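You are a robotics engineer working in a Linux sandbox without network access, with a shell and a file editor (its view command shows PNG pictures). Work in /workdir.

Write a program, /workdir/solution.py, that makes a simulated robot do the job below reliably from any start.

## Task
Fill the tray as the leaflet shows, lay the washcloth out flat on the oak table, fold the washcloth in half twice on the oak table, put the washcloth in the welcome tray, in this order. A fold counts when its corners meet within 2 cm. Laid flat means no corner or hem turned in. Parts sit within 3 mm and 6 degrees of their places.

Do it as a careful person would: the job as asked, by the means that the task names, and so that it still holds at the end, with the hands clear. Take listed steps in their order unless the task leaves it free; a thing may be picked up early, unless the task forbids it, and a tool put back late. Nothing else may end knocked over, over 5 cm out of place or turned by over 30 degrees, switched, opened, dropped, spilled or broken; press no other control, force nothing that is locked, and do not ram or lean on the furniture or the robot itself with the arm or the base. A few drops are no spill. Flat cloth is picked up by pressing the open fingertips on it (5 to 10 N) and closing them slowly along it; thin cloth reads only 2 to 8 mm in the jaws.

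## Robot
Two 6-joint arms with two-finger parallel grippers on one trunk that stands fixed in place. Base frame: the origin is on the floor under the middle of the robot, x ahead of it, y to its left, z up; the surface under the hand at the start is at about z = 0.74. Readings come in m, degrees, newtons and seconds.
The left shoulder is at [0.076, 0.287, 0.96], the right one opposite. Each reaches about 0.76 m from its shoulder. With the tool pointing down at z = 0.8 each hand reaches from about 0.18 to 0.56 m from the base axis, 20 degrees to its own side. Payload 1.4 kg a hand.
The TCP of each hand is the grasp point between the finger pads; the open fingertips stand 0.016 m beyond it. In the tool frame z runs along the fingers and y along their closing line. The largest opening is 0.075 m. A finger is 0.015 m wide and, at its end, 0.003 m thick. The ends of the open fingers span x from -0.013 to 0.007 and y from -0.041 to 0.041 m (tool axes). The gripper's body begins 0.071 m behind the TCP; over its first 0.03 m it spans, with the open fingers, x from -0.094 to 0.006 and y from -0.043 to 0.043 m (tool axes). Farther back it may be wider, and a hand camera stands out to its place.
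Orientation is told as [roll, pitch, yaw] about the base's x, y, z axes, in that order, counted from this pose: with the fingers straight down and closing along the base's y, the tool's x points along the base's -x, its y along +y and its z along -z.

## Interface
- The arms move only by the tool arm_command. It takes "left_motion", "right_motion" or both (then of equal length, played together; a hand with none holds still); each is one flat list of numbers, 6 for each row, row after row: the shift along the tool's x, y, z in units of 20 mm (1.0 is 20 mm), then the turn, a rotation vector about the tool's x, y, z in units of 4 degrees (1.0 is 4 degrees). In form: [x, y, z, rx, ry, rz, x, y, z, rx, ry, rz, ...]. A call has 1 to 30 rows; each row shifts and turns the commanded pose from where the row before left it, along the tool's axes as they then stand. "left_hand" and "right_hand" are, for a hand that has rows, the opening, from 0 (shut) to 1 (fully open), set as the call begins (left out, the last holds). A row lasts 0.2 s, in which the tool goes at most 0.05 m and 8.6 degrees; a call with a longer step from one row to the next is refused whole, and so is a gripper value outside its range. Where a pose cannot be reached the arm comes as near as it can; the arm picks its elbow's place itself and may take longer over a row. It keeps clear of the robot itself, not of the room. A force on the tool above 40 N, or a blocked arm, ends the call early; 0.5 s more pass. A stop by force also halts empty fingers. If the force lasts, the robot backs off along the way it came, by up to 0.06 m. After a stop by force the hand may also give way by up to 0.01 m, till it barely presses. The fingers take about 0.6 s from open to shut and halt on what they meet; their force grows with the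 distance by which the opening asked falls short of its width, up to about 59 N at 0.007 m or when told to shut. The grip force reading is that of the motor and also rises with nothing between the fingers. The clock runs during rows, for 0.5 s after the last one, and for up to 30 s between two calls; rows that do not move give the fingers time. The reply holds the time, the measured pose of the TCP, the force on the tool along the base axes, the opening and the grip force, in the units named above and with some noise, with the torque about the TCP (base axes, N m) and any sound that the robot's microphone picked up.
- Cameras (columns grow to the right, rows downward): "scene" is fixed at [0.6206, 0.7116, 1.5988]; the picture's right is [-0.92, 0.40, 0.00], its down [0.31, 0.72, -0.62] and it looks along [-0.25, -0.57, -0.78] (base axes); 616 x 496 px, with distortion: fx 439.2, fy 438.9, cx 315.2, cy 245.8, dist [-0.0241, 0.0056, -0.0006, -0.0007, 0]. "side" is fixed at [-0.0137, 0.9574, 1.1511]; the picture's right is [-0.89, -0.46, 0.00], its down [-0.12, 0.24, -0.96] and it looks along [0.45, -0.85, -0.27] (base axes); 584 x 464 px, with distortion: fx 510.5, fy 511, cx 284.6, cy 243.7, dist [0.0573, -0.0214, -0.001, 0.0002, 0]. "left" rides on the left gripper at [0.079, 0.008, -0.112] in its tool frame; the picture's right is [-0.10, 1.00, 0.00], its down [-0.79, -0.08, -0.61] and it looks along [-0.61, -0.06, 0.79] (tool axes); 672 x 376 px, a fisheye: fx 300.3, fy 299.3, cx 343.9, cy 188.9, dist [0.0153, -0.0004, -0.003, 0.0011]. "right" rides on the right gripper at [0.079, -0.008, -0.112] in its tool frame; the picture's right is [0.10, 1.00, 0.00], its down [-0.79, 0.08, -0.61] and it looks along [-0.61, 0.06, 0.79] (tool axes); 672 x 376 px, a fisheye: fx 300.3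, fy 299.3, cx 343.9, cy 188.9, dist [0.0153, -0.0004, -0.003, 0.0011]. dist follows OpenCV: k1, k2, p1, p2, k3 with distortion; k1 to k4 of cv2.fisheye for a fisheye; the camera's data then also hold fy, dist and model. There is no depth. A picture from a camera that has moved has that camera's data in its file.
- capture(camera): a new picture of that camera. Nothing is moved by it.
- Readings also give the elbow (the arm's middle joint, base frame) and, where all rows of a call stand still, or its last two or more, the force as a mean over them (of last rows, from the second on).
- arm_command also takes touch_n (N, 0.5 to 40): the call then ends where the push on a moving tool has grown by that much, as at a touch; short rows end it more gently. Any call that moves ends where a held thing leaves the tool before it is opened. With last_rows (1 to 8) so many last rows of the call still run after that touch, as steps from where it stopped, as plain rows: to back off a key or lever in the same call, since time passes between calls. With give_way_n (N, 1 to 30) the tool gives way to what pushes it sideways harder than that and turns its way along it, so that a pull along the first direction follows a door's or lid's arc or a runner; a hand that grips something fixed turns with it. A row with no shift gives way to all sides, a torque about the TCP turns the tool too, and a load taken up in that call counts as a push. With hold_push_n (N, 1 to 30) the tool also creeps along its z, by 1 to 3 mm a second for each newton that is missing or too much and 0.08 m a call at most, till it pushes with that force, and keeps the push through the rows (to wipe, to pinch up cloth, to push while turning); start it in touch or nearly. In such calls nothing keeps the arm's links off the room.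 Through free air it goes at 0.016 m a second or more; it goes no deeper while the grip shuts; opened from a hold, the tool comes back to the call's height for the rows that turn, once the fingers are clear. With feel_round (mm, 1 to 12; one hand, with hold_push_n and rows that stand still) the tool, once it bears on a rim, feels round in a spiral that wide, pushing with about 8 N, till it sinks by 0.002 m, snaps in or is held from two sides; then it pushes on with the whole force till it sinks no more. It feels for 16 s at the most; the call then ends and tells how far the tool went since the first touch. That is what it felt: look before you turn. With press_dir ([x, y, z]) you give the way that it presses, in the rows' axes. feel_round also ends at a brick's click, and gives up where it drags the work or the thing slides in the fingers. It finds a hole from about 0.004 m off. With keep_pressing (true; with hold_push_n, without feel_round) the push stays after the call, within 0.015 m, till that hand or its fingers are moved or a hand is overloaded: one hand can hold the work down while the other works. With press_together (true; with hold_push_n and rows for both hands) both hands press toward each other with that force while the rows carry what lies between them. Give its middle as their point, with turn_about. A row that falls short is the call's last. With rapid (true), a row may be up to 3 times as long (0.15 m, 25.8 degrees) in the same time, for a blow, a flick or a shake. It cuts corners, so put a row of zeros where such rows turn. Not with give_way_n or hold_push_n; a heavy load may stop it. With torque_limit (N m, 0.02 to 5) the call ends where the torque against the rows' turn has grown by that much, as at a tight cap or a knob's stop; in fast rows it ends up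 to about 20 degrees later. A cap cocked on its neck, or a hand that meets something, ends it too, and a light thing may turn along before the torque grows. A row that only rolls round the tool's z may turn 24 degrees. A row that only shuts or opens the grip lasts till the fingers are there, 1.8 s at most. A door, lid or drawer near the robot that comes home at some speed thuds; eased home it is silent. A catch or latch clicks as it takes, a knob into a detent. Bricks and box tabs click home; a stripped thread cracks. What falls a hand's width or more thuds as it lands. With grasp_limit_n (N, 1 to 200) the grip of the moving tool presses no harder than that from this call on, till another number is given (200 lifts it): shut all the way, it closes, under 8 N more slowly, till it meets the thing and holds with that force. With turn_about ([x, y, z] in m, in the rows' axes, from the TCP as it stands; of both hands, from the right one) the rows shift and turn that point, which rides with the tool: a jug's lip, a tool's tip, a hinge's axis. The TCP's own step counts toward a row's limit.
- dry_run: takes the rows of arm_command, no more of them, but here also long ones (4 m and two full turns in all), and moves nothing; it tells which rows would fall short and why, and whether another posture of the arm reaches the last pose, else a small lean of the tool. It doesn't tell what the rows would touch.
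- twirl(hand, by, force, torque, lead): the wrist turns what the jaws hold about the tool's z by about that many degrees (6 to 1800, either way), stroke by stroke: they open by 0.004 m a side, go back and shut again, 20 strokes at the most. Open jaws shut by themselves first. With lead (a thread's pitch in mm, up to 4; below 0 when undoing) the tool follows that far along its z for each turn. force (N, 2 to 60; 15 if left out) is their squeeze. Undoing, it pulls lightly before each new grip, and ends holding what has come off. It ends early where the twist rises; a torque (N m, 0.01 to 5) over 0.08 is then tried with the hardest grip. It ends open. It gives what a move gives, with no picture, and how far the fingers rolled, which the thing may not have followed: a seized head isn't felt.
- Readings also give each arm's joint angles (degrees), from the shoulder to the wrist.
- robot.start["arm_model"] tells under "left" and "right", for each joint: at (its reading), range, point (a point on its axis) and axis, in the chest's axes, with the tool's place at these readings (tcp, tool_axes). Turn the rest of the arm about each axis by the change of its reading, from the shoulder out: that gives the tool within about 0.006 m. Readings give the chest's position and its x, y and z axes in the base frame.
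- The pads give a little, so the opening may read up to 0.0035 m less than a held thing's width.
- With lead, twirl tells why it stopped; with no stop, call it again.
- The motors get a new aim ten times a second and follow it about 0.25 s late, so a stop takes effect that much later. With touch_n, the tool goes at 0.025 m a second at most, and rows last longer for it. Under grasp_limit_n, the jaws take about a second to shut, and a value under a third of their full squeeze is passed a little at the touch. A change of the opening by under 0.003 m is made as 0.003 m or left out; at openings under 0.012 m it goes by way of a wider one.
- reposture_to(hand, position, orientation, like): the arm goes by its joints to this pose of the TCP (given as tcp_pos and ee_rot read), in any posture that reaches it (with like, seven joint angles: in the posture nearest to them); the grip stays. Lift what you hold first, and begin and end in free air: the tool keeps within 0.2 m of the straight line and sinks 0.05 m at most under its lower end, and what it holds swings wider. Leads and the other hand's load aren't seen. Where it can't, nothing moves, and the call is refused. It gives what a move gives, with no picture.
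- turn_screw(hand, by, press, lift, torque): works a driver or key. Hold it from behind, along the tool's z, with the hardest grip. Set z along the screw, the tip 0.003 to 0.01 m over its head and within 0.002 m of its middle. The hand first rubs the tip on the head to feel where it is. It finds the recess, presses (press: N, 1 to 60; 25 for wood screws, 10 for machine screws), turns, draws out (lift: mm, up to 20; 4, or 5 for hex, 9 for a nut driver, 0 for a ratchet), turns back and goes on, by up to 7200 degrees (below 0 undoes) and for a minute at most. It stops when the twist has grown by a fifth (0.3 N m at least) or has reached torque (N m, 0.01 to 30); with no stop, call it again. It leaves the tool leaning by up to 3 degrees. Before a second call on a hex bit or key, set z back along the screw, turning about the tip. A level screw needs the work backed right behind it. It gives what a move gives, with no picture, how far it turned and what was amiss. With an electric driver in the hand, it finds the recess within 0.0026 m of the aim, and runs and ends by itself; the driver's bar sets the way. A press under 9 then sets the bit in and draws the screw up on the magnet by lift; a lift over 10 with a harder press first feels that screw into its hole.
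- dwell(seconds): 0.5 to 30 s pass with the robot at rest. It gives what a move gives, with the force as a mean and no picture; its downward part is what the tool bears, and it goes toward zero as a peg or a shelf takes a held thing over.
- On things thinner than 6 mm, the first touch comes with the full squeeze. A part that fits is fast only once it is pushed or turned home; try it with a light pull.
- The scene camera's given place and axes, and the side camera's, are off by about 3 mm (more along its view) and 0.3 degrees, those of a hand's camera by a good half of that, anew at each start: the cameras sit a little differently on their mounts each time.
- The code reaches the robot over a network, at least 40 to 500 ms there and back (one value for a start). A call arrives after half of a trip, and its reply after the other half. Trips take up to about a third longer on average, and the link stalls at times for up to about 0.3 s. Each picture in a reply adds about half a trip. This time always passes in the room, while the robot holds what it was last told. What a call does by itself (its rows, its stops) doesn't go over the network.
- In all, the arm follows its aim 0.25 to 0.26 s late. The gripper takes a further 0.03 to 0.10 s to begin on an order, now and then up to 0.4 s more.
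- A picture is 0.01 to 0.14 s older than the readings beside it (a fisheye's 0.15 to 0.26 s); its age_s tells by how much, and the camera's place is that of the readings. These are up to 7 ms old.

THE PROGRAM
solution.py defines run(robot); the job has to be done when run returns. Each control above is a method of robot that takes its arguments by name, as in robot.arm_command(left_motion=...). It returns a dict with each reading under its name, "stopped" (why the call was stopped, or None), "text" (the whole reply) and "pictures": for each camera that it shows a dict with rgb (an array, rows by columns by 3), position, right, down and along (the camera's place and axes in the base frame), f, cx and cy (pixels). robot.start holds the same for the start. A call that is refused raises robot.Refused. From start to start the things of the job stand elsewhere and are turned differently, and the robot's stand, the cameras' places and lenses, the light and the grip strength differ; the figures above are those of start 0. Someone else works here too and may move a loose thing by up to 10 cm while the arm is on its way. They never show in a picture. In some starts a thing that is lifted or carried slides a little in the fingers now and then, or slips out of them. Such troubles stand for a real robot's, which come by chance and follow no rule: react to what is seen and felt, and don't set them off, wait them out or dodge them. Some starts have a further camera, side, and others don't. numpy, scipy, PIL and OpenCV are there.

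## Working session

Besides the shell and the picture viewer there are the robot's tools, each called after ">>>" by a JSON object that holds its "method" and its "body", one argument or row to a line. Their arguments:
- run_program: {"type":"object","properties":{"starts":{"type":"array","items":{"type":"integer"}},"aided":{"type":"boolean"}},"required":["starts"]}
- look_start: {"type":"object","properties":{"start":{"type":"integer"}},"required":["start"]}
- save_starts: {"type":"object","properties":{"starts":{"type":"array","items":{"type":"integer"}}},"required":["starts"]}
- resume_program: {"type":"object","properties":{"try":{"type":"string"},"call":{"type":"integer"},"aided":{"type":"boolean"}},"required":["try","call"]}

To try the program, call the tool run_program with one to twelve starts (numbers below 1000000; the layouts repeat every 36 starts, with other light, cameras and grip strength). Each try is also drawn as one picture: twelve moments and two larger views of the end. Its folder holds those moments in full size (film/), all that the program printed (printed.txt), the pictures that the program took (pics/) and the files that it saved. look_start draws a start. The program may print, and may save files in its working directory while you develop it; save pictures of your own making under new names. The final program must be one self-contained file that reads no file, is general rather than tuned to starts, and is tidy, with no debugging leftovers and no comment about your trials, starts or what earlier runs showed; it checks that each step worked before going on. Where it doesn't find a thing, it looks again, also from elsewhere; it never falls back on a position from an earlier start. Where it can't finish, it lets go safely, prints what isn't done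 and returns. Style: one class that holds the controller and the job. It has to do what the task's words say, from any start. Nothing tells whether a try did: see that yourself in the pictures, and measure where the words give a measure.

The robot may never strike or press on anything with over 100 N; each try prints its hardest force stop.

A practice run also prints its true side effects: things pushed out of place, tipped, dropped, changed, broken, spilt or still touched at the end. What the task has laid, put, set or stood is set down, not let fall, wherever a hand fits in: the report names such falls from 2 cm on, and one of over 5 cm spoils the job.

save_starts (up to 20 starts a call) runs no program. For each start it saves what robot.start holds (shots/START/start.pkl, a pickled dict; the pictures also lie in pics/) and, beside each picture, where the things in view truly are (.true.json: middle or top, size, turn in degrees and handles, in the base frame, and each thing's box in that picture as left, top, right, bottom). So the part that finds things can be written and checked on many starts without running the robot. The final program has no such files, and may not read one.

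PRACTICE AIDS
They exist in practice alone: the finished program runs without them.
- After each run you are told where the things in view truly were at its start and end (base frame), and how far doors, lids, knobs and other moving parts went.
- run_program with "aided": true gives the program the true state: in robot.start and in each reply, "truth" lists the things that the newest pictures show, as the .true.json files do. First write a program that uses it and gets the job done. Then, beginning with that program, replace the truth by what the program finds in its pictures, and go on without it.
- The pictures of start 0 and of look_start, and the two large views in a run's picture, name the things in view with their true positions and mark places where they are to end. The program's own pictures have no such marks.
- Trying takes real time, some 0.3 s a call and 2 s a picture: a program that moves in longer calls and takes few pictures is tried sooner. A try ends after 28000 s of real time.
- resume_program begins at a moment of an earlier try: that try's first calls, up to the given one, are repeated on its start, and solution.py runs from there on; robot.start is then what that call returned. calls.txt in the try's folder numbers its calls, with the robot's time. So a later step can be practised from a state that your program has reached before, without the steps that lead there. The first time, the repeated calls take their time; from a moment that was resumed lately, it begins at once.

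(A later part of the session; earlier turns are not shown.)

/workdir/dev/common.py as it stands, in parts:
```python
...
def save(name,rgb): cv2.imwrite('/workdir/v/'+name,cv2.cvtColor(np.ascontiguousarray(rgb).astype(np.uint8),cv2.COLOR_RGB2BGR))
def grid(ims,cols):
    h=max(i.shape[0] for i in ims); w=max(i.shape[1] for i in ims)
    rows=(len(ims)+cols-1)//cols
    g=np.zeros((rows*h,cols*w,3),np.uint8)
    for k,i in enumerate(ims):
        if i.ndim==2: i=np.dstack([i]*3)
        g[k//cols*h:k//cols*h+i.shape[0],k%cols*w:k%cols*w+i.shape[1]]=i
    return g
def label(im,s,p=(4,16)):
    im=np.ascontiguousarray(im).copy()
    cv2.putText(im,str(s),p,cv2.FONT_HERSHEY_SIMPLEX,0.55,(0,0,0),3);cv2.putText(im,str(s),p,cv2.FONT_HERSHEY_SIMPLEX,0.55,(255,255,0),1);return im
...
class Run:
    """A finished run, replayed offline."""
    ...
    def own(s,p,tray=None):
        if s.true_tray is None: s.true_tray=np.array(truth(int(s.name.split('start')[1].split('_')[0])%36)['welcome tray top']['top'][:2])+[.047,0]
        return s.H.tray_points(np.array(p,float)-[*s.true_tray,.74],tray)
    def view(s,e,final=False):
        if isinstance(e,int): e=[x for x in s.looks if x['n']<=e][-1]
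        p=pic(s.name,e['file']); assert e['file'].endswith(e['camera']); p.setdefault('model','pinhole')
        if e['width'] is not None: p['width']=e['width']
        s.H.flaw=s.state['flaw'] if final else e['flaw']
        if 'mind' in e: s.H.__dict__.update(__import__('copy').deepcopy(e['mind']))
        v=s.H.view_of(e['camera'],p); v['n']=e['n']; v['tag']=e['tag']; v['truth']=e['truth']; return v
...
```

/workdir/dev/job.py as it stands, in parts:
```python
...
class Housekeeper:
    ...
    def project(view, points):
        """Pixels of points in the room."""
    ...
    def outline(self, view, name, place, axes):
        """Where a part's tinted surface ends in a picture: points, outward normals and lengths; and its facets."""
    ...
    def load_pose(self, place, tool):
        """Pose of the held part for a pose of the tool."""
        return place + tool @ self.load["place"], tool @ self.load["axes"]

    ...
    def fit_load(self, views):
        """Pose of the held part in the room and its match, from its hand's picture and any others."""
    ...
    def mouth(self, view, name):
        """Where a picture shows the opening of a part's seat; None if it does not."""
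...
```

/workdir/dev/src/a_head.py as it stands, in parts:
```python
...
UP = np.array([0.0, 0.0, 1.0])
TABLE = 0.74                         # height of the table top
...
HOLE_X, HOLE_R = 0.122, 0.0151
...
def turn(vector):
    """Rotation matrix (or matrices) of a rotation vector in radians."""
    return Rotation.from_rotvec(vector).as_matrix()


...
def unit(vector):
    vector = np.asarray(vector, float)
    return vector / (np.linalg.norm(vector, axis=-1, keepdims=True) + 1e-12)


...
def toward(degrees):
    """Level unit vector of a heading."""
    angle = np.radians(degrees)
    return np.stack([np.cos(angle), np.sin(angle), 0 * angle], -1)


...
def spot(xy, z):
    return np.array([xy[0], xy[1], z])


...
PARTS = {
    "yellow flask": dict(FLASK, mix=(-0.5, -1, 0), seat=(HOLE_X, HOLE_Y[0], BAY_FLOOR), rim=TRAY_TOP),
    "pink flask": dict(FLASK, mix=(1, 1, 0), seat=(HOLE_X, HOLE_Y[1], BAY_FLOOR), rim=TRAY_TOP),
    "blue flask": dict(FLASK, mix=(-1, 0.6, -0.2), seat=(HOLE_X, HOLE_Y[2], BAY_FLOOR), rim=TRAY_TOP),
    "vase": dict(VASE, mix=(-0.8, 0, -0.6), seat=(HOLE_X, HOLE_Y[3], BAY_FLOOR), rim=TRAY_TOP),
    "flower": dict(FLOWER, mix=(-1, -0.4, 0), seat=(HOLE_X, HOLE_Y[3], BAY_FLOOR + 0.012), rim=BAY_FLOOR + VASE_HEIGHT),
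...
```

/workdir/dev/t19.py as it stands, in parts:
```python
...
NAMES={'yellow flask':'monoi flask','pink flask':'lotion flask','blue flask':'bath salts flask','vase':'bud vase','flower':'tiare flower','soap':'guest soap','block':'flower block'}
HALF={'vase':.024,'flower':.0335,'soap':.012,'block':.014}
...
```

>>> {"method": "run_program", "body": {
  "starts": [1,2,6,10,12,14,17,19,28,30,32,34],
  "aided": true
}}

```text
start 1: the program ran to its end; ended at 432 s after 224 calls; force stops 0; side effects: none; picture: runs/021_start1/film.png
truly, at the start (base frame, m): monoi flask middle [0.455, -0.381, 0.779], turned 1.0 degrees; lotion flask middle [0.398, -0.388, 0.779], turned -7.0 degrees; bath salts flask middle [0.281, -0.31, 0.779], turned -104.0 degrees; guest soap middle [0.535, -0.388, 0.752], turned -165.0 degrees; bud vase middle [0.626, -0.401, 0.764], turned -44.0 degrees; tiare flower middle [0.675, 0.135, 0.751], turned -84.0 degrees; washcloth middle [0.449, 0.02, 0.758], its own corners [[0.414, 0.113, 0.743], [0.476, 0.035, 0.743], [0.573, -0.05, 0.743], [0.416, 0.014, 0.768]], 33% lying open; oak table top [0.625, 0.325, 0.74], turned -90.0 degrees; welcome tray top [0.433, -0.225, 0.746], turned -90.0 degrees
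truly, at the end (base frame, m): monoi flask middle [0.601, -0.155, 0.785], turned 27.0 degrees; lotion flask middle [0.601, -0.201, 0.785], turned 13.0 degrees; bath salts flask middle [0.603, -0.249, 0.785], turned -41.0 degrees; guest soap middle [0.554, -0.225, 0.764], turned -90.0 degrees; bud vase middle [0.601, -0.295, 0.77], turned -35.0 degrees; tiare flower middle [0.602, -0.297, 0.791], turned 154.0 degrees; washcloth middle [0.448, 0.02, 0.758], its own corners [[0.414, 0.113, 0.743], [0.476, 0.035, 0.743], [0.573, -0.05, 0.743], [0.415, 0.013, 0.765]], 33% lying open; oak table top [0.625, 0.325, 0.74], turned -90.0 degrees; welcome tray top [0.433, -0.225, 0.746], turned -90.0 degrees; orange t-shirt middle [0.512, 0.549, 0.766], its own corners (two of the hem, then the upper outer ends) [[0.53, 0.541, 0.741], [0.496, 0.599, 0.741], [0.474, 0.636, 0.745], [0.579, 0.476, 0.741]], the middle of its top edge [0.512, 0.664, 0.741], 24% lying open
seated 6 yell [-1  0  0  0] pink [-1  1  0  0] blue [1 0 0 0] vase [-1  0  0  0] flow [ 0 -2  0  0] soap [-1  0  0  0]
cpu 32.4 t 430.6 calls 224

start 2: the program ran to its end; ended at 55 s after 23 calls; force stops 0; side effects: none; picture: runs/021_start2/film.png
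truly, at the start (base frame, m): monoi flask middle [0.57, -0.413, 0.779], turned -4.0 degrees; lotion flask middle [0.284, -0.101, 0.779], turned 36.0 degrees; bath salts flask middle [0.321, -0.497, 0.779], turned 110.0 degrees; guest soap middle [0.409, -0.483, 0.752], turned -86.0 degrees; bud vase middle [0.503, -0.156, 0.764], turned 74.0 degrees; tiare flower middle [0.622, -0.193, 0.751], turned -72.0 degrees; washcloth middle [0.376, -0.016, 0.758], its own corners [[0.353, 0.076, 0.743], [0.408, -0.004, 0.743], [0.492, -0.113, 0.743], [0.249, -0.022, 0.743]], 34% lying open; oak table top [0.525, 0.225, 0.74], turned -90.0 degrees; welcome tray top [0.333, -0.325, 0.746], turned -90.0 degrees; welcome tray middle [0.38, -0.325, 0.751], turned -90.0 degrees; flower block middle [0.575, -0.095, 0.754], turned -90.0 degrees
truly, at the end (base frame, m): monoi flask middle [0.57, -0.413, 0.779], turned -4.0 degrees; lotion flask middle [0.284, -0.101, 0.779], turned 36.0 degrees; bath salts flask middle [0.321, -0.497, 0.779], turned 110.0 degrees; guest soap middle [0.409, -0.483, 0.752], turned -86.0 degrees; bud vase middle [0.503, -0.156, 0.764], turned 74.0 degrees; tiare flower middle [0.622, -0.193, 0.751], turned -72.0 degrees; washcloth middle [0.376, -0.016, 0.758], its own corners [[0.353, 0.076, 0.743], [0.408, -0.004, 0.743], [0.492, -0.113, 0.743], [0.249, -0.022, 0.743]], 34% lying open; oak table top [0.525, 0.225, 0.74], turned -90.0 degrees; welcome tray top [0.333, -0.325, 0.746], turned -90.0 degrees; welcome tray middle [0.38, -0.325, 0.751], turned -90.0 degrees
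Traceback (most recent call last):
  File "solution.py", line 1781, in run
    experiment(keeper)
    ~~~~~~~~~~^^^^^^^^
  File "solution.py", line 1828, in experiment
    views = H.get_bearings()
  File "solution.py", line 817, in get_bearings
    view = self.observe([hand], outline, (0.3, 0.22)[attempt % 2], (20, 35, 10)[attempt % 3], fitted)
  File "solution.py", line 785, in observe
    self.travel(hand, q, JAW)
    ~~~~~~~~~~~^^^^^^^^^^^^^^
  File "solution.py", line 720, in travel
    raise RuntimeError(f"the {hand} arm was stopped on its way")
RuntimeError: the left arm was stopped on its way

cpu 5.9 t 55.2 calls 23

start 6: the program ran to its end; ended at 749 s after 348 calls; force stops 0; side effects: none; picture: runs/021_start6/film.png
truly, at the start (base frame, m): monoi flask middle [0.647, -0.222, 0.779], turned -163.0 degrees; lotion flask middle [0.302, -0.368, 0.779], turned -32.0 degrees; bath salts flask middle [0.414, -0.389, 0.779], turned -121.0 degrees; guest soap middle [0.527, -0.38, 0.752], turned 150.0 degrees; bud vase middle [0.632, -0.35, 0.764], turned 82.0 degrees; tiare flower middle [0.48, 0.033, 0.751], turned 137.0 degrees; washcloth middle [0.425, 0.037, 0.763], its own corners [[0.402, 0.12, 0.743], [0.451, 0.034, 0.743], [0.541, -0.047, 0.752], [0.307, 0.057, 0.75]], 24% lying open; oak table top [0.575, 0.325, 0.74], turned -90.0 degrees; welcome tray top [0.383, -0.225, 0.746], turned -90.0 degrees; flower block middle [0.625, 0.005, 0.754], turned -90.0 degrees; welcome tray middle [0.43, -0.225, 0.751], turned -90.0 degrees
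truly, at the end (base frame, m): monoi flask middle [0.553, -0.154, 0.785], turned -152.0 degrees; lotion flask middle [0.552, -0.201, 0.785], turned 6.0 degrees; bath salts flask middle [0.553, -0.248, 0.785], turned -111.0 degrees; guest soap middle [0.505, -0.226, 0.764], turned 90.0 degrees; bud vase middle [0.551, -0.295, 0.77], turned 86.0 degrees; tiare flower middle [0.48, 0.033, 0.751], turned 137.0 degrees; washcloth middle [0.425, 0.037, 0.763], its own corners [[0.402, 0.12, 0.743], [0.451, 0.034, 0.743], [0.541, -0.047, 0.752], [0.307, 0.057, 0.75]], 24% lying open; oak table top [0.575, 0.325, 0.74], turned -90.0 degrees; welcome tray top [0.383, -0.225, 0.746], turned -90.0 degrees; flower block middle [0.625, 0.005, 0.754], turned -90.0 degrees; welcome tray middle [0.43, -0.225, 0.751], turned -90.0 degrees; leaflet middle [0.801, -0.174, 0.873], turned -90.0 degrees
seated 5 yell [1 1 0 0] pink [0 1 0 0] blue [1 1 0 0] vase [-1  0  0  0] flow [-72 328 -40  75] soap [ 0 -1  0  0]
cpu 155.2 t 748.4 calls 348

start 10: the program ran to its end; ended at 61 s after 23 calls; force stops 0; side effects: none; picture: runs/021_start10/film.png
truly, at the start (base frame, m): monoi flask middle [0.596, -0.223, 0.779], turned -72.0 degrees; lotion flask middle [0.248, -0.447, 0.779], turned 32.0 degrees; bath salts flask middle [0.323, -0.42, 0.779], turned -36.0 degrees; guest soap middle [0.487, -0.435, 0.752], turned -148.0 degrees; bud vase middle [0.497, 0.078, 0.764], turned 65.0 degrees; tiare flower middle [0.575, -0.072, 0.751], turned -88.0 degrees; washcloth middle [0.326, -0.012, 0.757], its own corners [[0.288, 0.078, 0.743], [0.358, 0.004, 0.743], [0.441, -0.105, 0.784], [0.2, -0.035, 0.743]], 36% lying open; oak table top [0.525, 0.275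, 0.74], turned -90.0 degrees; welcome tray top [0.333, -0.275, 0.746], turned -90.0 degrees; welcome tray middle [0.38, -0.275, 0.751], turned -90.0 degrees; flower block middle [0.551, -0.034, 0.754], turned -126.0 degrees
truly, at the end (base frame, m): monoi flask middle [0.596, -0.223, 0.779], turned -72.0 degrees; lotion flask middle [0.248, -0.447, 0.779], turned 32.0 degrees; bath salts flask middle [0.323, -0.42, 0.779], turned -36.0 degrees; guest soap middle [0.487, -0.435, 0.752], turned -148.0 degrees; bud vase middle [0.497, 0.078, 0.764], turned 65.0 degrees; tiare flower middle [0.575, -0.072, 0.751], turned -88.0 degrees; washcloth middle [0.326, -0.012, 0.757], its own corners [[0.288, 0.078, 0.743], [0.358, 0.004, 0.743], [0.441, -0.105, 0.784], [0.2, -0.035, 0.743]], 36% lying open; oak table top [0.525, 0.275, 0.74], turned -90.0 degrees; welcome tray top [0.333, -0.275, 0.746], turned -90.0 degrees; welcome tray middle [0.38, -0.275, 0.751], turned -90.0 degrees; flower block middle [0.551, -0.034, 0.754], turned -126.0 degrees
Traceback (most recent call last):
  File "solution.py", line 1781, in run
    experiment(keeper)
    ~~~~~~~~~~^^^^^^^^
  File "solution.py", line 1828, in experiment
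    views = H.get_bearings()
  File "solution.py", line 817, in get_bearings
    view = self.observe([hand], outline, (0.3, 0.22)[attempt % 2], (20, 35, 10)[attempt % 3], fitted)
  File "solution.py", line 785, in observe
    self.travel(hand, q, JAW)
    ~~~~~~~~~~~^^^^^^^^^^^^^^
  File "solution.py", line 720, in travel
    raise RuntimeError(f"the {hand} arm was stopped on its way")
RuntimeError: the left arm was stopped on its way

cpu 6.5 t 61.4 calls 23

start 12: the program ran to its end; ended at 616 s after 394 calls; force stops 0; side effects: none; picture: runs/021_start12/film.png
truly, at the start (base frame, m): monoi flask middle [0.389, -0.305, 0.779], turned -141.0 degrees; lotion flask middle [0.259, -0.265, 0.779], turned 72.0 degrees; bath salts flask middle [0.322, -0.304, 0.779], turned -97.0 degrees; guest soap middle [0.648, -0.25, 0.752], turned -68.0 degrees; bud vase middle [0.641, -0.039, 0.764], turned 138.0 degrees; tiare flower middle [0.607, 0.055, 0.751], turned 80.0 degrees; washcloth middle [0.421, 0.178, 0.758], its own corners [[0.395, 0.275, 0.743], [0.454, 0.191, 0.743], [0.534, 0.079, 0.768], [0.299, 0.177, 0.743]], 35% lying open; oak table top [0.575, 0.425, 0.74], turned -90.0 degrees; welcome tray top [0.383, -0.125, 0.746], turned -90.0 degrees; welcome tray middle [0.43, -0.125, 0.751], turned -90.0 degrees
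truly, at the end (base frame, m): monoi flask middle [0.555, -0.055, 0.785], turned -130.0 degrees; lotion flask middle [0.553, -0.101, 0.785], turned 3.0 degrees; bath salts flask middle [0.552, -0.149, 0.785], turned -78.0 degrees; guest soap middle [0.506, -0.124, 0.764], turned -92.0 degrees; bud vase middle [0.551, -0.196, 0.77], turned 124.0 degrees; tiare flower middle [0.553, -0.195, 0.791], turned 154.0 degrees; washcloth middle [0.421, 0.178, 0.758], its own corners [[0.395, 0.275, 0.743], [0.454, 0.191, 0.743], [0.534, 0.079, 0.768], [0.299, 0.177, 0.743]], 35% lying open; oak table top [0.575, 0.425, 0.74], turned -90.0 degrees; welcome tray top [0.383, -0.12, 0.746], turned -92.0 degrees; orange t-shirt middle [0.462, 0.649, 0.766], its own corners (two of the hem, then the upper outer ends) [[0.48, 0.641, 0.741], [0.446, 0.7, 0.741], [0.424, 0.736, 0.745], [0.528, 0.576, 0.741]], the middle of its top edge [0.462, 0.764, 0.741], 24% lying open
seated 6 yell [1 0 0 0] pink [0 1 0 0] blue [1 0 0 0] vase [ 2 -1  0  0] flow [4 0 0 0] soap [1 0 0 0]
cpu 52.6 t 615.9 calls 394

start 14: the program ran to its end; ended at 582 s after 335 calls; force stops 0; side effects: none; picture: runs/021_start14/film.png
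truly, at the start (base frame, m): monoi flask middle [0.333, -0.303, 0.779], turned 60.0 degrees; lotion flask middle [0.215, -0.292, 0.779], turned -118.0 degrees; bath salts flask middle [0.598, -0.305, 0.779], turned -80.0 degrees; guest soap middle [0.608, -0.072, 0.752], turned 172.0 degrees; bud vase middle [0.484, 0.239, 0.764], turned -93.0 degrees; tiare flower middle [0.49, 0.154, 0.751], turned -10.0 degrees; washcloth middle [0.286, 0.144, 0.763], its own corners [[0.268, 0.227, 0.743], [0.316, 0.142, 0.743], [0.398, 0.064, 0.757], [0.17, 0.171, 0.749]], 24% lying open; oak table top [0.525, 0.425, 0.74], turned -90.0 degrees; welcome tray top [0.333, -0.125, 0.746], turned -90.0 degrees; welcome tray middle [0.38, -0.125, 0.751], turned -90.0 degrees; flower block middle [0.575, 0.105, 0.754], turned -90.0 degrees
truly, at the end (base frame, m): monoi flask middle [0.503, -0.056, 0.785], turned 75.0 degrees; lotion flask middle [0.501, -0.101, 0.785], turned -108.0 degrees; bath salts flask middle [0.501, -0.149, 0.785], turned -82.0 degrees; guest soap middle [0.455, -0.125, 0.764], turned -91.0 degrees; bud vase middle [0.502, -0.196, 0.77], turned 157.0 degrees; tiare flower middle [0.502, -0.197, 0.791], turned 114.0 degrees; washcloth middle [0.286, 0.144, 0.763], its own corners [[0.268, 0.227, 0.743], [0.316, 0.142, 0.743], [0.398, 0.064, 0.757], [0.17, 0.171, 0.749]], 24% lying open; oak table top [0.525, 0.425, 0.74], turned -90.0 degrees; welcome tray top [0.333, -0.125, 0.746], turned -90.0 degrees; orange t-shirt middle [0.412, 0.649, 0.766], its own corners (two of the hem, then the upper outer ends) [[0.43, 0.641, 0.741], [0.396, 0.7, 0.741], [0.374, 0.736, 0.745], [0.479, 0.576, 0.741]], the middle of its top edge [0.412, 0.764, 0.741],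 24% lying open
seated 6 yell [ 1 -1  0  0] pink [-1  1  0  0] blue [-1  0  0  0] vase [ 0 -1  0  0] flow [ 0 -2  0  0] soap [0 0 0 0]
cpu 45.3 t 580.8 calls 335

start 17: the program ran to its end; ended at 350 s after 230 calls; force stops 0; side effects: none; picture: runs/021_start17/film.png
truly, at the start (base frame, m): monoi flask middle [0.579, -0.193, 0.779], turned 50.0 degrees; lotion flask middle [0.238, -0.337, 0.779], turned 94.0 degrees; bath salts flask middle [0.526, -0.335, 0.779], turned 87.0 degrees; guest soap middle [0.435, -0.325, 0.752], turned 42.0 degrees; bud vase middle [0.576, -0.28, 0.764], turned -15.0 degrees; tiare flower middle [0.54, 0.001, 0.751], turned -44.0 degrees; washcloth middle [0.31, 0.102, 0.757], its own corners [[0.272, 0.199, 0.743], [0.342, 0.12, 0.743], [0.435, 0.008, 0.743], [0.185, 0.052, 0.743]], 39% lying open; oak table top [0.525, 0.375, 0.74], turned -90.0 degrees; welcome tray top [0.333, -0.175, 0.746], turned -90.0 degrees; flower block middle [0.575, 0.055, 0.754], turned -90.0 degrees; welcome tray middle [0.38, -0.175, 0.751], turned -90.0 degrees
truly, at the end (base frame, m): monoi flask middle [0.503, -0.106, 0.785], turned 64.0 degrees; lotion flask middle [0.503, -0.152, 0.785], turned -162.0 degrees; bath salts flask middle [0.501, -0.2, 0.785], turned 98.0 degrees; guest soap middle [0.456, -0.176, 0.764], turned 90.0 degrees; bud vase middle [0.502, -0.245, 0.77], turned -14.0 degrees; tiare flower middle [0.503, -0.246, 0.791], turned 122.0 degrees; washcloth middle [0.31, 0.102, 0.757], its own corners [[0.272, 0.199, 0.743], [0.342, 0.12, 0.743], [0.435, 0.008, 0.743], [0.185, 0.052, 0.743]], 39% lying open; oak table top [0.525, 0.375, 0.74], turned -90.0 degrees; welcome tray top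 [0.333, -0.175, 0.746], turned -90.0 degrees; orange t-shirt middle [0.412, 0.599, 0.766], its own corners (two of the hem, then the upper outer ends) [[0.43, 0.591, 0.741], [0.396, 0.65, 0.741], [0.374, 0.686, 0.745], [0.479, 0.526, 0.741]], the middle of its top edge [0.412, 0.714, 0.741], 24% lying open
seated 6 yell [ 1 -1  0  0] pink [1 0 0 0] blue [-1 -1  0  0] vase [0 0 0 0] flow [ 1 -1  0  0] soap [ 1 -1  0  0]
cpu 37.7 t 349.6 calls 230

start 19: the program ran to its end; ended at 388 s after 256 calls; force stops 0; side effects: none; picture: runs/021_start19/film.png
truly, at the start (base frame, m): monoi flask middle [0.664, -0.312, 0.779], turned 22.0 degrees; lotion flask middle [0.275, -0.351, 0.779], turned 57.0 degrees; bath salts flask middle [0.357, -0.331, 0.779], turned 105.0 degrees; guest soap middle [0.496, -0.353, 0.752], turned 153.0 degrees; bud vase middle [0.574, -0.184, 0.764], turned 83.0 degrees; tiare flower middle [0.496, -0.015, 0.751], turned -79.0 degrees; washcloth middle [0.379, 0.179, 0.762], its own corners [[0.394, 0.265, 0.743], [0.398, 0.164, 0.743], [0.447, 0.071, 0.745], [0.307, 0.245, 0.756]], 25% lying open; oak table top [0.525, 0.375, 0.74], turned -90.0 degrees; welcome tray top [0.333, -0.175, 0.746], turned -90.0 degrees; flower block middle [0.575, 0.055, 0.754], turned -90.0 degrees; welcome tray middle [0.38, -0.175, 0.751], turned -90.0 degrees
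truly, at the end (base frame, m): monoi flask middle [0.503, -0.105, 0.785], turned 37.0 degrees; lotion flask middle [0.501, -0.152, 0.785], turned 116.0 degrees; bath salts flask middle [0.503, -0.199, 0.785], turned 112.0 degrees; guest soap middle [0.454, -0.174, 0.764], turned 90.0 degrees; bud vase middle [0.501, -0.246, 0.77], turned 70.0 degrees; tiare flower middle [0.5, -0.247, 0.792], turned 120.0 degrees; washcloth middle [0.379, 0.179, 0.762], its own corners [[0.394, 0.265, 0.743], [0.398, 0.164, 0.743], [0.447, 0.071, 0.745], [0.307, 0.245, 0.756]], 25% lying open; oak table top [0.525, 0.375, 0.74], turned -90.0 degrees; welcome tray top [0.333, -0.175, 0.746], turned -90.0 degrees; orange t-shirt middle [0.412, 0.599, 0.766], its own corners (two of the hem, then the upper outer ends) [[0.43, 0.591, 0.741], [0.396, 0.65, 0.741], [0.374, 0.686, 0.745], [0.479, 0.526, 0.741]], the middle of its top edge [0.412, 0.714, 0.741], 24% lying open; welcome tray middle [0.38, -0.175, 0.751], turned -90.0 degrees
seated 6 yell [1 0 0 0] pink [-1  0  0  0] blue [1 0 0 0] vase [-1 -1  0  0] flow [-2 -2  1  4] soap [-1  1  0  0]
cpu 39.6 t 387.4 calls 256

start 28: the program ran to its end; ended at 296 s after 223 calls; force stops 0; side effects: none; picture: runs/021_start28/film.png
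truly, at the start (base frame, m): monoi flask middle [0.355, -0.467, 0.779], turned -126.0 degrees; lotion flask middle [0.473, -0.441, 0.779], turned 93.0 degrees; bath salts flask middle [0.548, -0.459, 0.779], turned 92.0 degrees; guest soap middle [0.705, -0.415, 0.752], turned -77.0 degrees; bud vase middle [0.598, -0.061, 0.764], turned 26.0 degrees; tiare flower middle [0.692, -0.011, 0.751], turned -49.0 degrees; washcloth middle [0.417, -0.03, 0.76], its own corners [[0.384, 0.06, 0.743], [0.455, -0.017, 0.744], [0.53, -0.137, 0.76], [0.304, -0.04, 0.743]], 35% lying open; oak table top [0.625, 0.275, 0.74], turned -90.0 degrees; welcome tray top [0.433, -0.275, 0.746], turned -90.0 degrees; welcome tray middle [0.48, -0.275, 0.751], turned -90.0 degrees
truly, at the end (base frame, m): monoi flask middle [0.603, -0.204, 0.785], turned -79.0 degrees; lotion flask middle [0.603, -0.253, 0.785], turned 102.0 degrees; bath salts flask middle [0.601, -0.298, 0.785], turned 106.0 degrees; guest soap middle [0.556, -0.274, 0.764], turned -90.0 degrees; bud vase middle [0.602, -0.346, 0.77], turned -8.0 degrees; tiare flower middle [0.692, -0.011, 0.751], turned -49.0 degrees; washcloth middle [0.417, -0.03, 0.76], its own corners [[0.384, 0.06, 0.743], [0.455, -0.017, 0.744], [0.53, -0.137, 0.76], [0.304, -0.04, 0.743]], 35% lying open; oak table top [0.625, 0.275, 0.74], turned -90.0 degrees; welcome tray top [0.433, -0.275, 0.746], turned -90.0 degrees; orange t-shirt middle [0.512, 0.499, 0.766], its own corners (two of the hem, then the upper outer ends) [[0.53, 0.491, 0.741], [0.496, 0.549, 0.741], [0.474, 0.586, 0.745], [0.579, 0.426, 0.741]], the middle of its top edge [0.512, 0.614, 0.741], 24% lying open; welcome tray middle [0.48, -0.275, 0.751], turned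 -90.0 degrees
seated 5 yell [1 1 0 0] pink [ 1 -1  0  0] blue [-1  1  0  0] vase [ 0 -1  0  0] flow [ 90 334 -40  75] soap [1 1 0 0]
cpu 33.5 t 296.0 calls 223

start 30: the program ran to its end; ended at 287 s after 187 calls; force stops 0; side effects: none; picture: runs/021_start30/film.png
truly, at the start (base frame, m): monoi flask middle [0.348, -0.405, 0.779], turned -178.0 degrees; lotion flask middle [0.551, -0.401, 0.779], turned 168.0 degrees; bath salts flask middle [0.418, -0.397, 0.779], turned -116.0 degrees; guest soap middle [0.633, -0.366, 0.752], turned -3.0 degrees; bud vase middle [0.546, -0.01, 0.764], turned 103.0 degrees; tiare flower middle [0.643, 0.043, 0.751], turned -57.0 degrees; washcloth middle [0.398, 0.013, 0.759], its own corners [[0.409, 0.109, 0.743], [0.432, 0.004, 0.743], [0.449, -0.06, 0.771], [0.286, 0.062, 0.743]], 33% lying open; oak table top [0.575, 0.325, 0.74], turned -90.0 degrees; welcome tray top [0.383, -0.225, 0.746], turned -90.0 degrees; welcome tray middle [0.43, -0.225, 0.751], turned -90.0 degrees; flower block middle [0.585, 0.061, 0.754], turned -71.0 degrees
truly, at the end (base frame, m): monoi flask middle [0.552, -0.154, 0.785], turned -142.0 degrees; lotion flask middle [0.552, -0.202, 0.785], turned 178.0 degrees; bath salts flask middle [0.553, -0.249, 0.785], turned -105.0 degrees; guest soap middle [0.506, -0.226, 0.764], turned 90.0 degrees; bud vase middle [0.551, -0.296, 0.77], turned 75.0 degrees; tiare flower middle [0.643, 0.043, 0.751], turned -57.0 degrees; washcloth middle [0.398, 0.013, 0.759], its own corners [[0.409, 0.109, 0.743], [0.432, 0.004, 0.743], [0.449, -0.06, 0.771], [0.286, 0.062, 0.743]], 33% lying open; oak table top [0.575, 0.325, 0.74], turned -90.0 degrees; welcome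 tray top [0.383, -0.225, 0.746], turned -90.0 degrees; orange t-shirt middle [0.462, 0.549, 0.766], its own corners (two of the hem, then the upper outer ends) [[0.48, 0.541, 0.741], [0.446, 0.599, 0.741], [0.424, 0.636, 0.745], [0.529, 0.476, 0.741]], the middle of its top edge [0.462, 0.664, 0.741], 24% lying open; welcome tray middle [0.43, -0.225, 0.751], turned -90.0 degrees
seated 5 yell [0 1 0 0] pink [0 0 0 0] blue [1 0 0 0] vase [-1 -1  0  0] flow [ 91 338 -40  75] soap [ 1 -1  0  0]
cpu 36.0 t 286.9 calls 187

start 32: the program ran to its end; ended at 468 s after 261 calls; force stops 0; side effects: none; picture: runs/021_start32/film.png
truly, at the start (base frame, m): monoi flask middle [0.414, -0.347, 0.779], turned 40.0 degrees; lotion flask middle [0.2, -0.336, 0.779], turned -127.0 degrees; bath salts flask middle [0.348, -0.35, 0.779], turned 54.0 degrees; guest soap middle [0.577, -0.036, 0.752], turned 165.0 degrees; bud vase middle [0.486, 0.176, 0.764], turned -127.0 degrees; tiare flower middle [0.491, 0.056, 0.774], turned 167.0 degrees; washcloth middle [0.307, 0.091, 0.76], its own corners [[0.305, 0.192, 0.743], [0.339, 0.096, 0.742], [0.381, -0.038, 0.771], [0.195, 0.128, 0.743]], 34% lying open; oak table top [0.525, 0.375, 0.74], turned -90.0 degrees; welcome tray top [0.333, -0.175, 0.746], turned -90.0 degrees; welcome tray middle [0.38, -0.175, 0.751], turned -90.0 degrees; flower block middle [0.518, 0.054, 0.754], turned -74.0 degrees; leaflet middle [0.73, -0.158, 0.873], turned -90.0 degrees
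truly, at the end (base frame, m): monoi flask middle [0.503, -0.106, 0.785], turned 74.0 degrees; lotion flask middle [0.501, -0.153, 0.785], turned -165.0 degrees; bath salts flask middle [0.501, -0.199, 0.785], turned 73.0 degrees; guest soap middle [0.456, -0.175, 0.764], turned 90.0 degrees; bud vase middle [0.502, -0.244, 0.77], turned -158.0 degrees; tiare flower middle [0.503, -0.244, 0.791], turned 175.0 degrees; washcloth middle [0.307, 0.091, 0.76], its own corners [[0.305, 0.192, 0.743], [0.339, 0.096, 0.742], [0.381, -0.038, 0.771], [0.195, 0.128, 0.743]], 34% lying open; oak table top [0.525, 0.375, 0.74], turned -90.0 degrees; welcome tray top [0.333, -0.175, 0.746], turned -90.0 degrees; orange t-shirt middle [0.412, 0.599, 0.766], its own corners (two of the hem, then the upper outer ends) [[0.43, 0.591, 0.741], [0.396, 0.65, 0.741], [0.374, 0.686, 0.745], [0.478, 0.526, 0.741]], the middle of its top edge [0.412, 0.714, 0.741], 24% lying open; welcome tray middle [0.38, -0.175, 0.751], turned -90.0 degrees
seated 6 yell [ 1 -1  0  0] pink [-1 -1  0  0] blue [-1  0  0  0] vase [0 1 0 0] flow [1 1 0 0] soap [1 0 0 0]
cpu 46.0 t 467.0 calls 261

start 34: the program ran to its end; ended at 378 s after 240 calls; force stops 0; side effects: none; picture: runs/021_start34/film.png
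truly, at the start (base frame, m): monoi flask middle [0.479, -0.466, 0.779], turned -12.0 degrees; lotion flask middle [0.283, -0.438, 0.779], turned -149.0 degrees; bath salts flask middle [0.342, -0.415, 0.779], turned -97.0 degrees; guest soap middle [0.606, -0.442, 0.752], turned 31.0 degrees; bud vase middle [0.646, -0.318, 0.764], turned -63.0 degrees; tiare flower middle [0.647, -0.25, 0.751], turned -142.0 degrees; washcloth middle [0.349, 0.058, 0.761], its own corners [[0.364, 0.147, 0.743], [0.37, 0.046, 0.743], [0.421, -0.054, 0.743], [0.283, 0.127, 0.753]], 26% lying open; oak table top [0.575, 0.275, 0.74], turned -90.0 degrees; welcome tray top [0.383, -0.275, 0.746], turned -90.0 degrees; welcome tray middle [0.43, -0.275, 0.751], turned -90.0 degrees; flower block middle [0.625, -0.045, 0.754], turned -90.0 degrees
truly, at the end (base frame, m): monoi flask middle [0.554, -0.204, 0.785], turned 18.0 degrees; lotion flask middle [0.554, -0.251, 0.785], turned -94.0 degrees; bath salts flask middle [0.554, -0.3, 0.785], turned -78.0 degrees; guest soap middle [0.507, -0.275, 0.764], turned 89.0 degrees; bud vase middle [0.551, -0.346, 0.77], turned -74.0 degrees; tiare flower middle [0.553, -0.344, 0.792], turned 124.0 degrees; washcloth middle [0.349, 0.058, 0.761], its own corners [[0.364, 0.147, 0.743], [0.37, 0.046, 0.743], [0.421, -0.054, 0.743], [0.283, 0.127, 0.753]], 26% lying open; oak table top [0.575, 0.275, 0.74], turned -90.0 degrees; welcome tray top [0.384, -0.273, 0.746], turned -91.0 degrees; orange t-shirt middle [0.462, 0.499, 0.766], its own corners (two of the hem, then the upper outer ends) [[0.48, 0.491, 0.741], [0.446, 0.549, 0.741], [0.424, 0.586, 0.745], [0.529, 0.426, 0.741]], the middle of its top edge [0.462, 0.614, 0.741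], 24% lying open; welcome tray middle [0.431, -0.273, 0.751], turned -91.0 degrees
seated 6 yell [0 1 0 0] pink [1 1 0 0] blue [ 1 -1  0  0] vase [-1 -1  0  0] flow [1 1 1 3] soap [ 1 -1  0  0]
cpu 35.9 t 377.6 calls 240
```

```bash
cd /workdir/runs; for s in 2 10; do python3 - $s <<'E'
import pickle,sys
d=pickle.load(open(f'021_start{sys.argv[1]}/log.pkl','rb'))
e=d['log'][-1]; print({k:v for k,v in e['reply'].items() if 'reach' in k or k in('stopped',)}, e['reply']['left_joint angles'], e['reply']['left_tcp_pos'],e['reply']['left_ee_rot'])
E
done; for s in 6 12 14 28 30 32; do echo == $s; grep -v "  track\|  load\|  miss\|  true\|left " 021_start$s/notes.txt | cut -c1-110 | head -42; done
```

```text
{'stopped': None, 'left hand out of reach, approached as far as the arm can': 'row 16 (row 16: the arm would meet the other arm; short by 0.006 m and 4.0 degrees)'} [75.9, 43.8, 0.0, 70.2, 18.6, 85.8, 21.4] [0.1783, -0.2877, 0.9145] [-25.0, -41.9, -46.6]
{'stopped': None, 'left hand out of reach, approached as far as the arm can': 'row 23 (row 23: the arm would meet the other arm; short by 0.009 m and 7.0 degrees)'} [74.2, 50.1, 0.0, 58.6, 37.2, 115.6, 75.0] [0.2557, -0.2683, 0.9004] [-30.9, -29.4, 17.1]
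== 6
[37 t=71] missing []
[37 t=71] plan flower False right 2.887 pitch -25 yaw -84.7
[39 t=93] search flower
[44 t=107] plan flower False right 2.28 pitch -25 yaw 95.5
[47 t=119] search flower
[57 t=147] plan flower False right 2.306 pitch -25 yaw 94.91
[59 t=154] search flower
[64 t=167] plan flower False right 2.41 pitch -25 yaw 96.05
[67 t=180] search flower
[90 t=245] plan flower False right 2.331 pitch -25 yaw 97.76
[93 t=258] plan yellow flask True right 0.1774 pitch -35.03 yaw 20.33
[112 t=280] insert yellow flask 0 at [ -1.0499  -0.7856 -10.7857] 0.9377 0.7717
[119 t=286] plan pink flask True right 0.5856 pitch -25.09 yaw -1.935
[137 t=308] insert pink flask 0 at [ -1.326    0.475  -10.2091] 0.362 0.8321
[144 t=315] plan blue flask True right 0.4677 pitch -24.98 yaw 0.5507
[160 t=332] insert blue flask 0 at [ -1.4483   0.5641 -11.0934] 0.7938 0.8504
[167 t=339] plan vase True right 0.7728 pitch -29.93 yaw 4.425
[190 t=366] insert vase 0 at [  1.1028  -0.1861 -10.6709] 0.2204 0.3477
[196 t=372] plan flower False right 2.324 pitch -25 yaw 97.76
[199 t=382] search flower
[261 t=589] inspect flower 0 [0. 0. 0.] 0
[261 t=589] the flower is not to be seen
[261 t=589] search flower
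[266 t=603] plan flower True right 1.275 pitch -40 yaw 50.36
[269 t=612] search flower
[287 t=659] plan flower False right 2.371 pitch -25 yaw 95.05
[289 t=667] search flower
[294 t=680] plan flower False right 2.836 pitch -25 yaw 96.22
[297 t=692] GAVE UP the flower is not in its place
[297 t=692] plan soap True right 0.8248 pitch -25.02 yaw 0.3914
[314 t=712] insert soap 0 at [-1.1905 -0.682  -4.0688] 0.3759 0.9998
[326 t=726] insert soap 1 at [-1.5968  1.3387 -4.2691] 0.2733 0.9833
[339 t=738] insert soap 2 at [-1.1546  1.5794 -5.3013] 0.5463 0.9966
== 12
[37 t=77] missing []
[57 t=124] plan yellow flask True right 0.01691 pitch -25.05 yaw 27.89
[78 t=158] the right arm was stopped: row 1 (row 1: the arm would meet the other arm; short by 0.004 m and 0.0
[88 t=173] search yellow flask
[93 t=186] plan yellow flask True right 0.05274 pitch -25.01 yaw 10.44
[111 t=211] insert yellow flask 0 at [-1.2302 -0.2025 -7.8829] 0.232 0.7689
[118 t=218] plan pink flask True right 0.8563 pitch -25.21 yaw 2.289
[137 t=242] insert pink flask 0 at [ -0.994    0.3097 -10.689 ] 0.1018 0.8825
[144 t=250] plan blue flask True right 0.564 pitch -20.17 yaw 0.3189
[165 t=276] insert blue flask 0 at [ -0.3142   0.8881 -13.022 ] 0.1378 0.8427
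[172 t=283] plan vase True right 2.023 pitch -40.03 yaw 13.16
[180 t=291] a straight move is beyond the right arm
[186 t=298] search vase
[192 t=313] plan vase True right 1.632 pitch -44.93 yaw 13.27
[218 t=358] search vase
[225 t=376] plan vase True right 1.544 pitch -44.99 yaw 11.61
[248 t=412] insert vase 0 at [ -0.0321   0.0814 -12.0874] 0.3155 0.822
[254 t=418] plan flower True right 1.21 pitch -35.04 yaw 50.12
[279 t=458] insert flower 0 at [ -0.0206  -0.7874 -10.1306] 0.5413 0.907
[289 t=476] inspect flower 0.7374 [ 1.6273 -1.3029  0.0344] 6.102
[289 t=476] plan flower True right 0.9392 pitch -24.71 yaw 47.17
[313 t=508] insert flower 0 at [ 0.9361 -0.9925 -0.4422] 0.7364 0.9058
[324 t=519] insert flower 1 at [ 0.4044 -0.7282 -7.9521] 0.4628 0.9263
[334 t=537] inspect flower 0.7048 [ 1.5593 -0.4547  0.0665] 5.632
[334 t=537] plan flower True right 0.8737 pitch -20.65 yaw 48.49
[358 t=567] insert flower 0 at [  1.7726  -0.1375 -11.9466] 0.3759 0.9556
[368 t=583] inspect flower 0.786 [ 1.3329  0.777  -0.0895] 1.465
[368 t=583] plan soap True right 1.348 pitch -29.98 yaw -1.464
[385 t=605] insert soap 0 at [-0.9014  0.7397 -8.176 ] 0.08998 0.8439
== 14
[37 t=88] missing []
[37 t=88] plan soap False right 3.234 pitch -35 yaw 112.2
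[74 t=169] plan yellow flask True right 0.06578 pitch -25.11 yaw 34.72
[94 t=205] insert yellow flask 0 at [ -1.0623  -0.0571 -10.2133] 0.3335 0.7998
[100 t=213] plan pink flask False right 4.796 pitch 10 yaw 15
[120 t=246] plan pink flask True right 0.7999 pitch -15.29 yaw 4.896
[140 t=274] insert pink flask 0 at [-0.9661 -0.5039 -7.8803] 0.103 0.8472
[146 t=282] plan blue flask True right 0.5331 pitch -24.98 yaw -2.02
[165 t=308] insert blue flask 0 at [ -0.1555   0.0371 -10.0626] 0.4033 0.8726
[191 t=349] plan vase True right 0.7274 pitch -15.08 yaw -0.4954
[215 t=391] insert vase 0 at [-1.5042  0.6888 -2.7595] 0.08025 0.5491
[225 t=405] insert vase 1 at [-1.9629  0.6043 -1.0912] 1.24 0.4086
[235 t=417] insert vase 2 at [-1.8023  1.2098 -8.9722] 0.2633 0.3394
[241 t=424] plan flower True right 4.159 pitch -59.92 yaw 40.08
[268 t=474] insert flower 0 at [ -1.2423  -0.2601 -10.98  ] 0.3885 0.9885
[279 t=493] inspect flower 0.6907 [-1.9626 -2.4555  0.8952] 3.031
[279 t=493] plan flower True right 0.8837 pitch -23.71 yaw 48.76
[301 t=526] insert flower 0 at [ 0.0787  0.1068 -7.8784] 0.3825 0.9408
[311 t=546] inspect flower 0.6105 [ 0.2586 -1.3865 -0.4114] 1.176
[311 t=546] plan soap True right 0.8173 pitch -25 yaw 0.08035
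[328 t=571] insert soap 0 at [ 0.0805  0.3004 -8.884 ] 0.3375 0.9013
== 28
[37 t=74] missing ['flower']
[37 t=74] search flower
[42 t=101] plan yellow flask True right 0.01922 pitch -25.05 yaw 18.35
[63 t=130] insert yellow flask 0 at [-0.2417  2.0689 -2.5779] 0.2375 0.8273
[77 t=146] insert yellow flask 1 at [ -1.0104  -0.3639 -12.0975] 0.7116 0.7749
[83 t=151] plan pink flask True right 0.4658 pitch -24.98 yaw -0.3567
[103 t=176] insert pink flask 0 at [-1.5511  1.5918 -8.3934] 0.2209 0.8481
[109 t=182] plan blue flask True right 0.5195 pitch -24.97 yaw 2.482
[127 t=200] insert blue flask 0 at [ -0.2959  -0.0416 -10.549 ] 0.2802 0.8462
[133 t=206] plan vase True right 0.8604 pitch -35.12 yaw -4.381
[153 t=227] insert vase 0 at [ 2.4855 -0.1844 -0.1633] 0.7646 0.4203
[164 t=238] insert vase 1 at [ 5.0932 -0.8698  0.7064] 1.235 0.4023
[171 t=244] insert vase 2 at [ -4.1526   1.1155 -12.6014] 0.5959 0.4333
[177 t=249] no plan flower
[177 t=249] GAVE UP the flower is not in its place
[177 t=249] plan soap False right 3.647 pitch -45 yaw -11.93
[196 t=270] plan soap True right 0.642 pitch -24.98 yaw 0.5431
[214 t=287] insert soap 0 at [-0.2863  0.5207 -6.8715] 0.284 0.8459
== 30
[37 t=85] missing ['flower']
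[37 t=85] plan soap False right 2.83 pitch -25 yaw 116.3
[57 t=127] search flower
[61 t=134] plan yellow flask True right 0.004305 pitch -24.99 yaw 15.68
[77 t=159] insert yellow flask 0 at [ -0.0148   0.1726 -10.5283] 0.1455 0.8184
[83 t=166] plan pink flask True right 0.5022 pitch -24.82 yaw -0.2951
[102 t=188] insert pink flask 0 at [  0.1046  -0.5627 -10.0295] 0.3572 0.8985
[108 t=194] plan blue flask True right 0.4829 pitch -24.95 yaw 0.4263
[125 t=214] insert blue flask 0 at [-0.7153  0.5609 -9.4292] 0.4187 0.9135
[131 t=220] plan vase True right 0.5937 pitch -25.04 yaw 1.975
[152 t=246] insert vase 0 at [ 0.6244  1.3485 -9.1988] 0.0948 0.5404
[158 t=253] no plan flower
[158 t=253] GAVE UP the flower is not in its place
[158 t=253] plan soap True right 0.6561 pitch -24.98 yaw -0.04696
[179 t=277] insert soap 0 at [-0.2715  0.3098 -8.5806] 0.08207 0.9167
== 32
[37 t=94] missing []
[37 t=94] plan pink flask False right 2.165 pitch 25 yaw 15
[56 t=141] plan yellow flask True right 0.002711 pitch -25.02 yaw 24.15
[79 t=178] insert yellow flask 0 at [  0.128    0.1254 -10.2597] 0.8366 0.8307
[86 t=188] plan pink flask True right 0.6949 pitch -15.24 yaw -2.124
[104 t=216] insert pink flask 0 at [ -1.2      1.4751 -11.7398] 0.4328 0.8656
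[110 t=225] plan blue flask True right 0.5362 pitch -25.08 yaw -1.336
[129 t=252] insert blue flask 0 at [ -0.3276   0.2337 -13.0089] 0.1873 0.8625
[135 t=261] plan vase True right 0.9388 pitch -40 yaw 19.44
[157 t=296] insert vase 0 at [ 2.5347  1.1774 -4.0214] 0.7227 0.4471
[168 t=311] insert vase 1 at [  1.3765   1.0003 -11.4969] 0.2439 0.512
[174 t=320] plan flower True right 0.7139 pitch -25.12 yaw 48.14
[198 t=361] insert flower 0 at [ 3.8473  3.0293 -1.2322] 1.452 0.8653
[210 t=377] insert flower 1 at [ 0.8449  0.2896 -9.4407] 0.4177 0.9147
[220 t=396] inspect flower 0.6351 [-0.0924  1.0798 -0.1151] 0.658
[220 t=396] plan soap True right 2.323 pitch -24.99 yaw -0.4516
[222 t=400] search soap
[226 t=409] plan soap True right 2.38 pitch -24.95 yaw -0.4725
[228 t=412] search soap
[236 t=430] plan soap True right 2.142 pitch -24.93 yaw -0.4435
[253 t=455] insert soap 0 at [-0.3178  2.3432 -8.6826] 0.1811 0.931
```

```bash
cd /workdir/dev; sed -n '/plan vase True/,/no plan/p' ../runs/021_start28/notes.txt | grep -v miss | cut -c1-120; cat > t31.py <<'E'
# two-camera line-ups: overlay on both views
from common import *; from job import *
import sys
from t19 import NAMES,HALF
def overlay(H,v,name,poses,mouth,k=3,half=(55,55),text=''):
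    c=H.project(v,mouth+0.015*UP).astype(int)
    x0=int(np.clip(c[0]-half[0],0,672-2*half[0])); y0=int(np.clip(c[1]-half[1],0,376-2*half[1]))
    rgb=255*(v['rgb']/255.)**.7
    im=cv2.resize(rgb[y0:y0+2*half[1],x0:x0+2*half[0]].astype(np.uint8),None,fx=k,fy=k,interpolation=cv2.INTER_CUBIC)
    dot=lambda q,col: cv2.circle(im,(int((q[0]-x0+.5)*k),int((q[1]-y0+.5)*k)),1,col,-1)
    for (p,a),col in zip(poses,[(255,0,0),(0,255,0),(0,0,255)]):
        pts,n,l=H.outline(v,name,p,a)[:3]
        for q in H.project(v,pts[l>0]) if (l>0).any() else []: dot(q,col)
    for q in H.project(v,mouth+(0.0048 if name=='flower' else HOLE_R)*toward(np.arange(0,360,15.))): dot(q,(0,255,255))
    return label(im,f"{v['n']} {text}")
ims=[]
for a in sys.argv[1:]:
    run,name=a.split(':'); R=Run(run); H=R.H
    for k,e in enumerate(R.looks):
        m=e['mind']
        if m['load'] and m['load']['name']==name and e['camera']!=m['load']['hand']:
            first=R.view(R.looks[k-1]); side=R.view(e); mouth=H.mouth(first,name); seen=H.mouth(side,name); own=R.view(R.looks[k+1])
            if seen is None: print('no side'); continue
            side=dict(side,place=side['place']+mouth-seen)
            before=H.load_pose(*own['tool']); p,ax,mt=H.fit_load([own,side])
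            T={**side['truth'],**own['truth']}; t=T['welcome tray']
            print(run,e['n'],'side shift',((mouth-seen)*1000).round(1),'est foot',((p-mouth)*1000).round(1),'true centre',((np.array(T[NAMES[name]]['centre'])-spot(t['centre'],TABLE))@turn([0,0,np.radians(t['yaw']+90)])-spot(PARTS[name]['seat'],PARTS[name]['rim']))*1000,'est centre',((p+ax[:,2]*HALF.get(name,.039)-mouth)*1000).round(1),'view dirs',unit(mouth-own['place']).round(2),unit(mouth-side['place']).round(2))
            ims+=[overlay(H,v,name,[before,(p,ax)],mouth,text=f'{mt:.2f}') for v in (own,side)]
save('a.png',grid(ims,4))
E
python3 t31.py 021_start28:vase 021_start14:vase
```

```text
[133 t=206] plan vase True right 0.8604 pitch -35.12 yaw -4.381
[135 t=208]   track vase True [0.7 0.7 0. ] err [-0.5  1.2 -0.9]
[137 t=209]   track vase True [2.9 1.6 0. ] err [ 2.5  2.8 -0.9]
[142 t=214]   track vase True [-5.5 -0.6  0. ] err [-2.   0.2 -1.9]
[146 t=220]   load 1 [-0.8 -0.5 -1.4] [ 0.3  0.1 -0.2] w 28.1
[148 t=222]   load 1 [-0.6 -0.   0.5] [ 0.2 -0.4 -0.1] w 28.1
[152 t=227]    true [-1. -4. 20.  2.] -> [ 2. -4. 16.  2.]
[153 t=227] insert vase 0 at [ 2.4855 -0.1844 -0.1633] 0.7646 0.4203
[154 t=229]    true [ 2. -4. 16.  2.] -> [-1. -3. 16.  2.]
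[155 t=229]   load 1 [ 1.   0.2 -0.9] [ 0.   0.4 -0. ] w 28.1
[157 t=230]   load 1 [-0.3  0.1  0.2] [-0.  -0.2  0. ] w 28.1
[163 t=238]    true [ 5. -2. 19.  2.] -> [10. -2. 16.  2.]
[164 t=238] insert vase 1 at [ 5.0932 -0.8698  0.7064] 1.235 0.4023
[165 t=240]    true [10. -2. 16.  2.] -> [ 4. -1. 16.  2.]
[166 t=240]   load 1 [-0.7 -0.   0.6] [-0.  -0.3  0. ] w 28.1
[168 t=241]   load 1 [-0.2 -0.1  0.3] [ 0.1 -0.1 -0. ] w 28.1
[170 t=244]    true [ 2. -1. 22.  1.] -> [ 0. -1.  3.  1.]
[171 t=244] insert vase 2 at [ -4.1526   1.1155 -12.6014] 0.5959 0.4333
[172 t=245]    true [ 0. -1.  3.  1.] -> [ 1. -1.  0.  1.]
[172 t=245] left 0.0008327
[177 t=249] no plan flower
021_start14 208 side shift [ 0.6 -0.1  0. ] est foot [ 1.9  1.5 13.7] true centre [-1.   1.1 39. ] est centre [ 1.9  1.5 37.7] view dirs [ 0.6   0.03 -0.8 ] [ 0.69 -0.22 -0.69]
021_start14 221 side shift [0.1 0.1 0. ] est foot [-8.   0.4 10.3] true centre [-7.  -0.9 34. ] est centre [-6.8 -0.2 34.3] view dirs [ 0.63  0.05 -0.78] [ 0.57 -0.63 -0.52]
021_start14 231 side shift [ 0.1 -0.6  0. ] est foot [-1.1  0.   8.6] true centre [-1.  -0.9 32. ] est centre [-0.8 -0.1 32.6] view dirs [ 0.64  0.03 -0.77] [ 0.64 -0.62 -0.45]
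```

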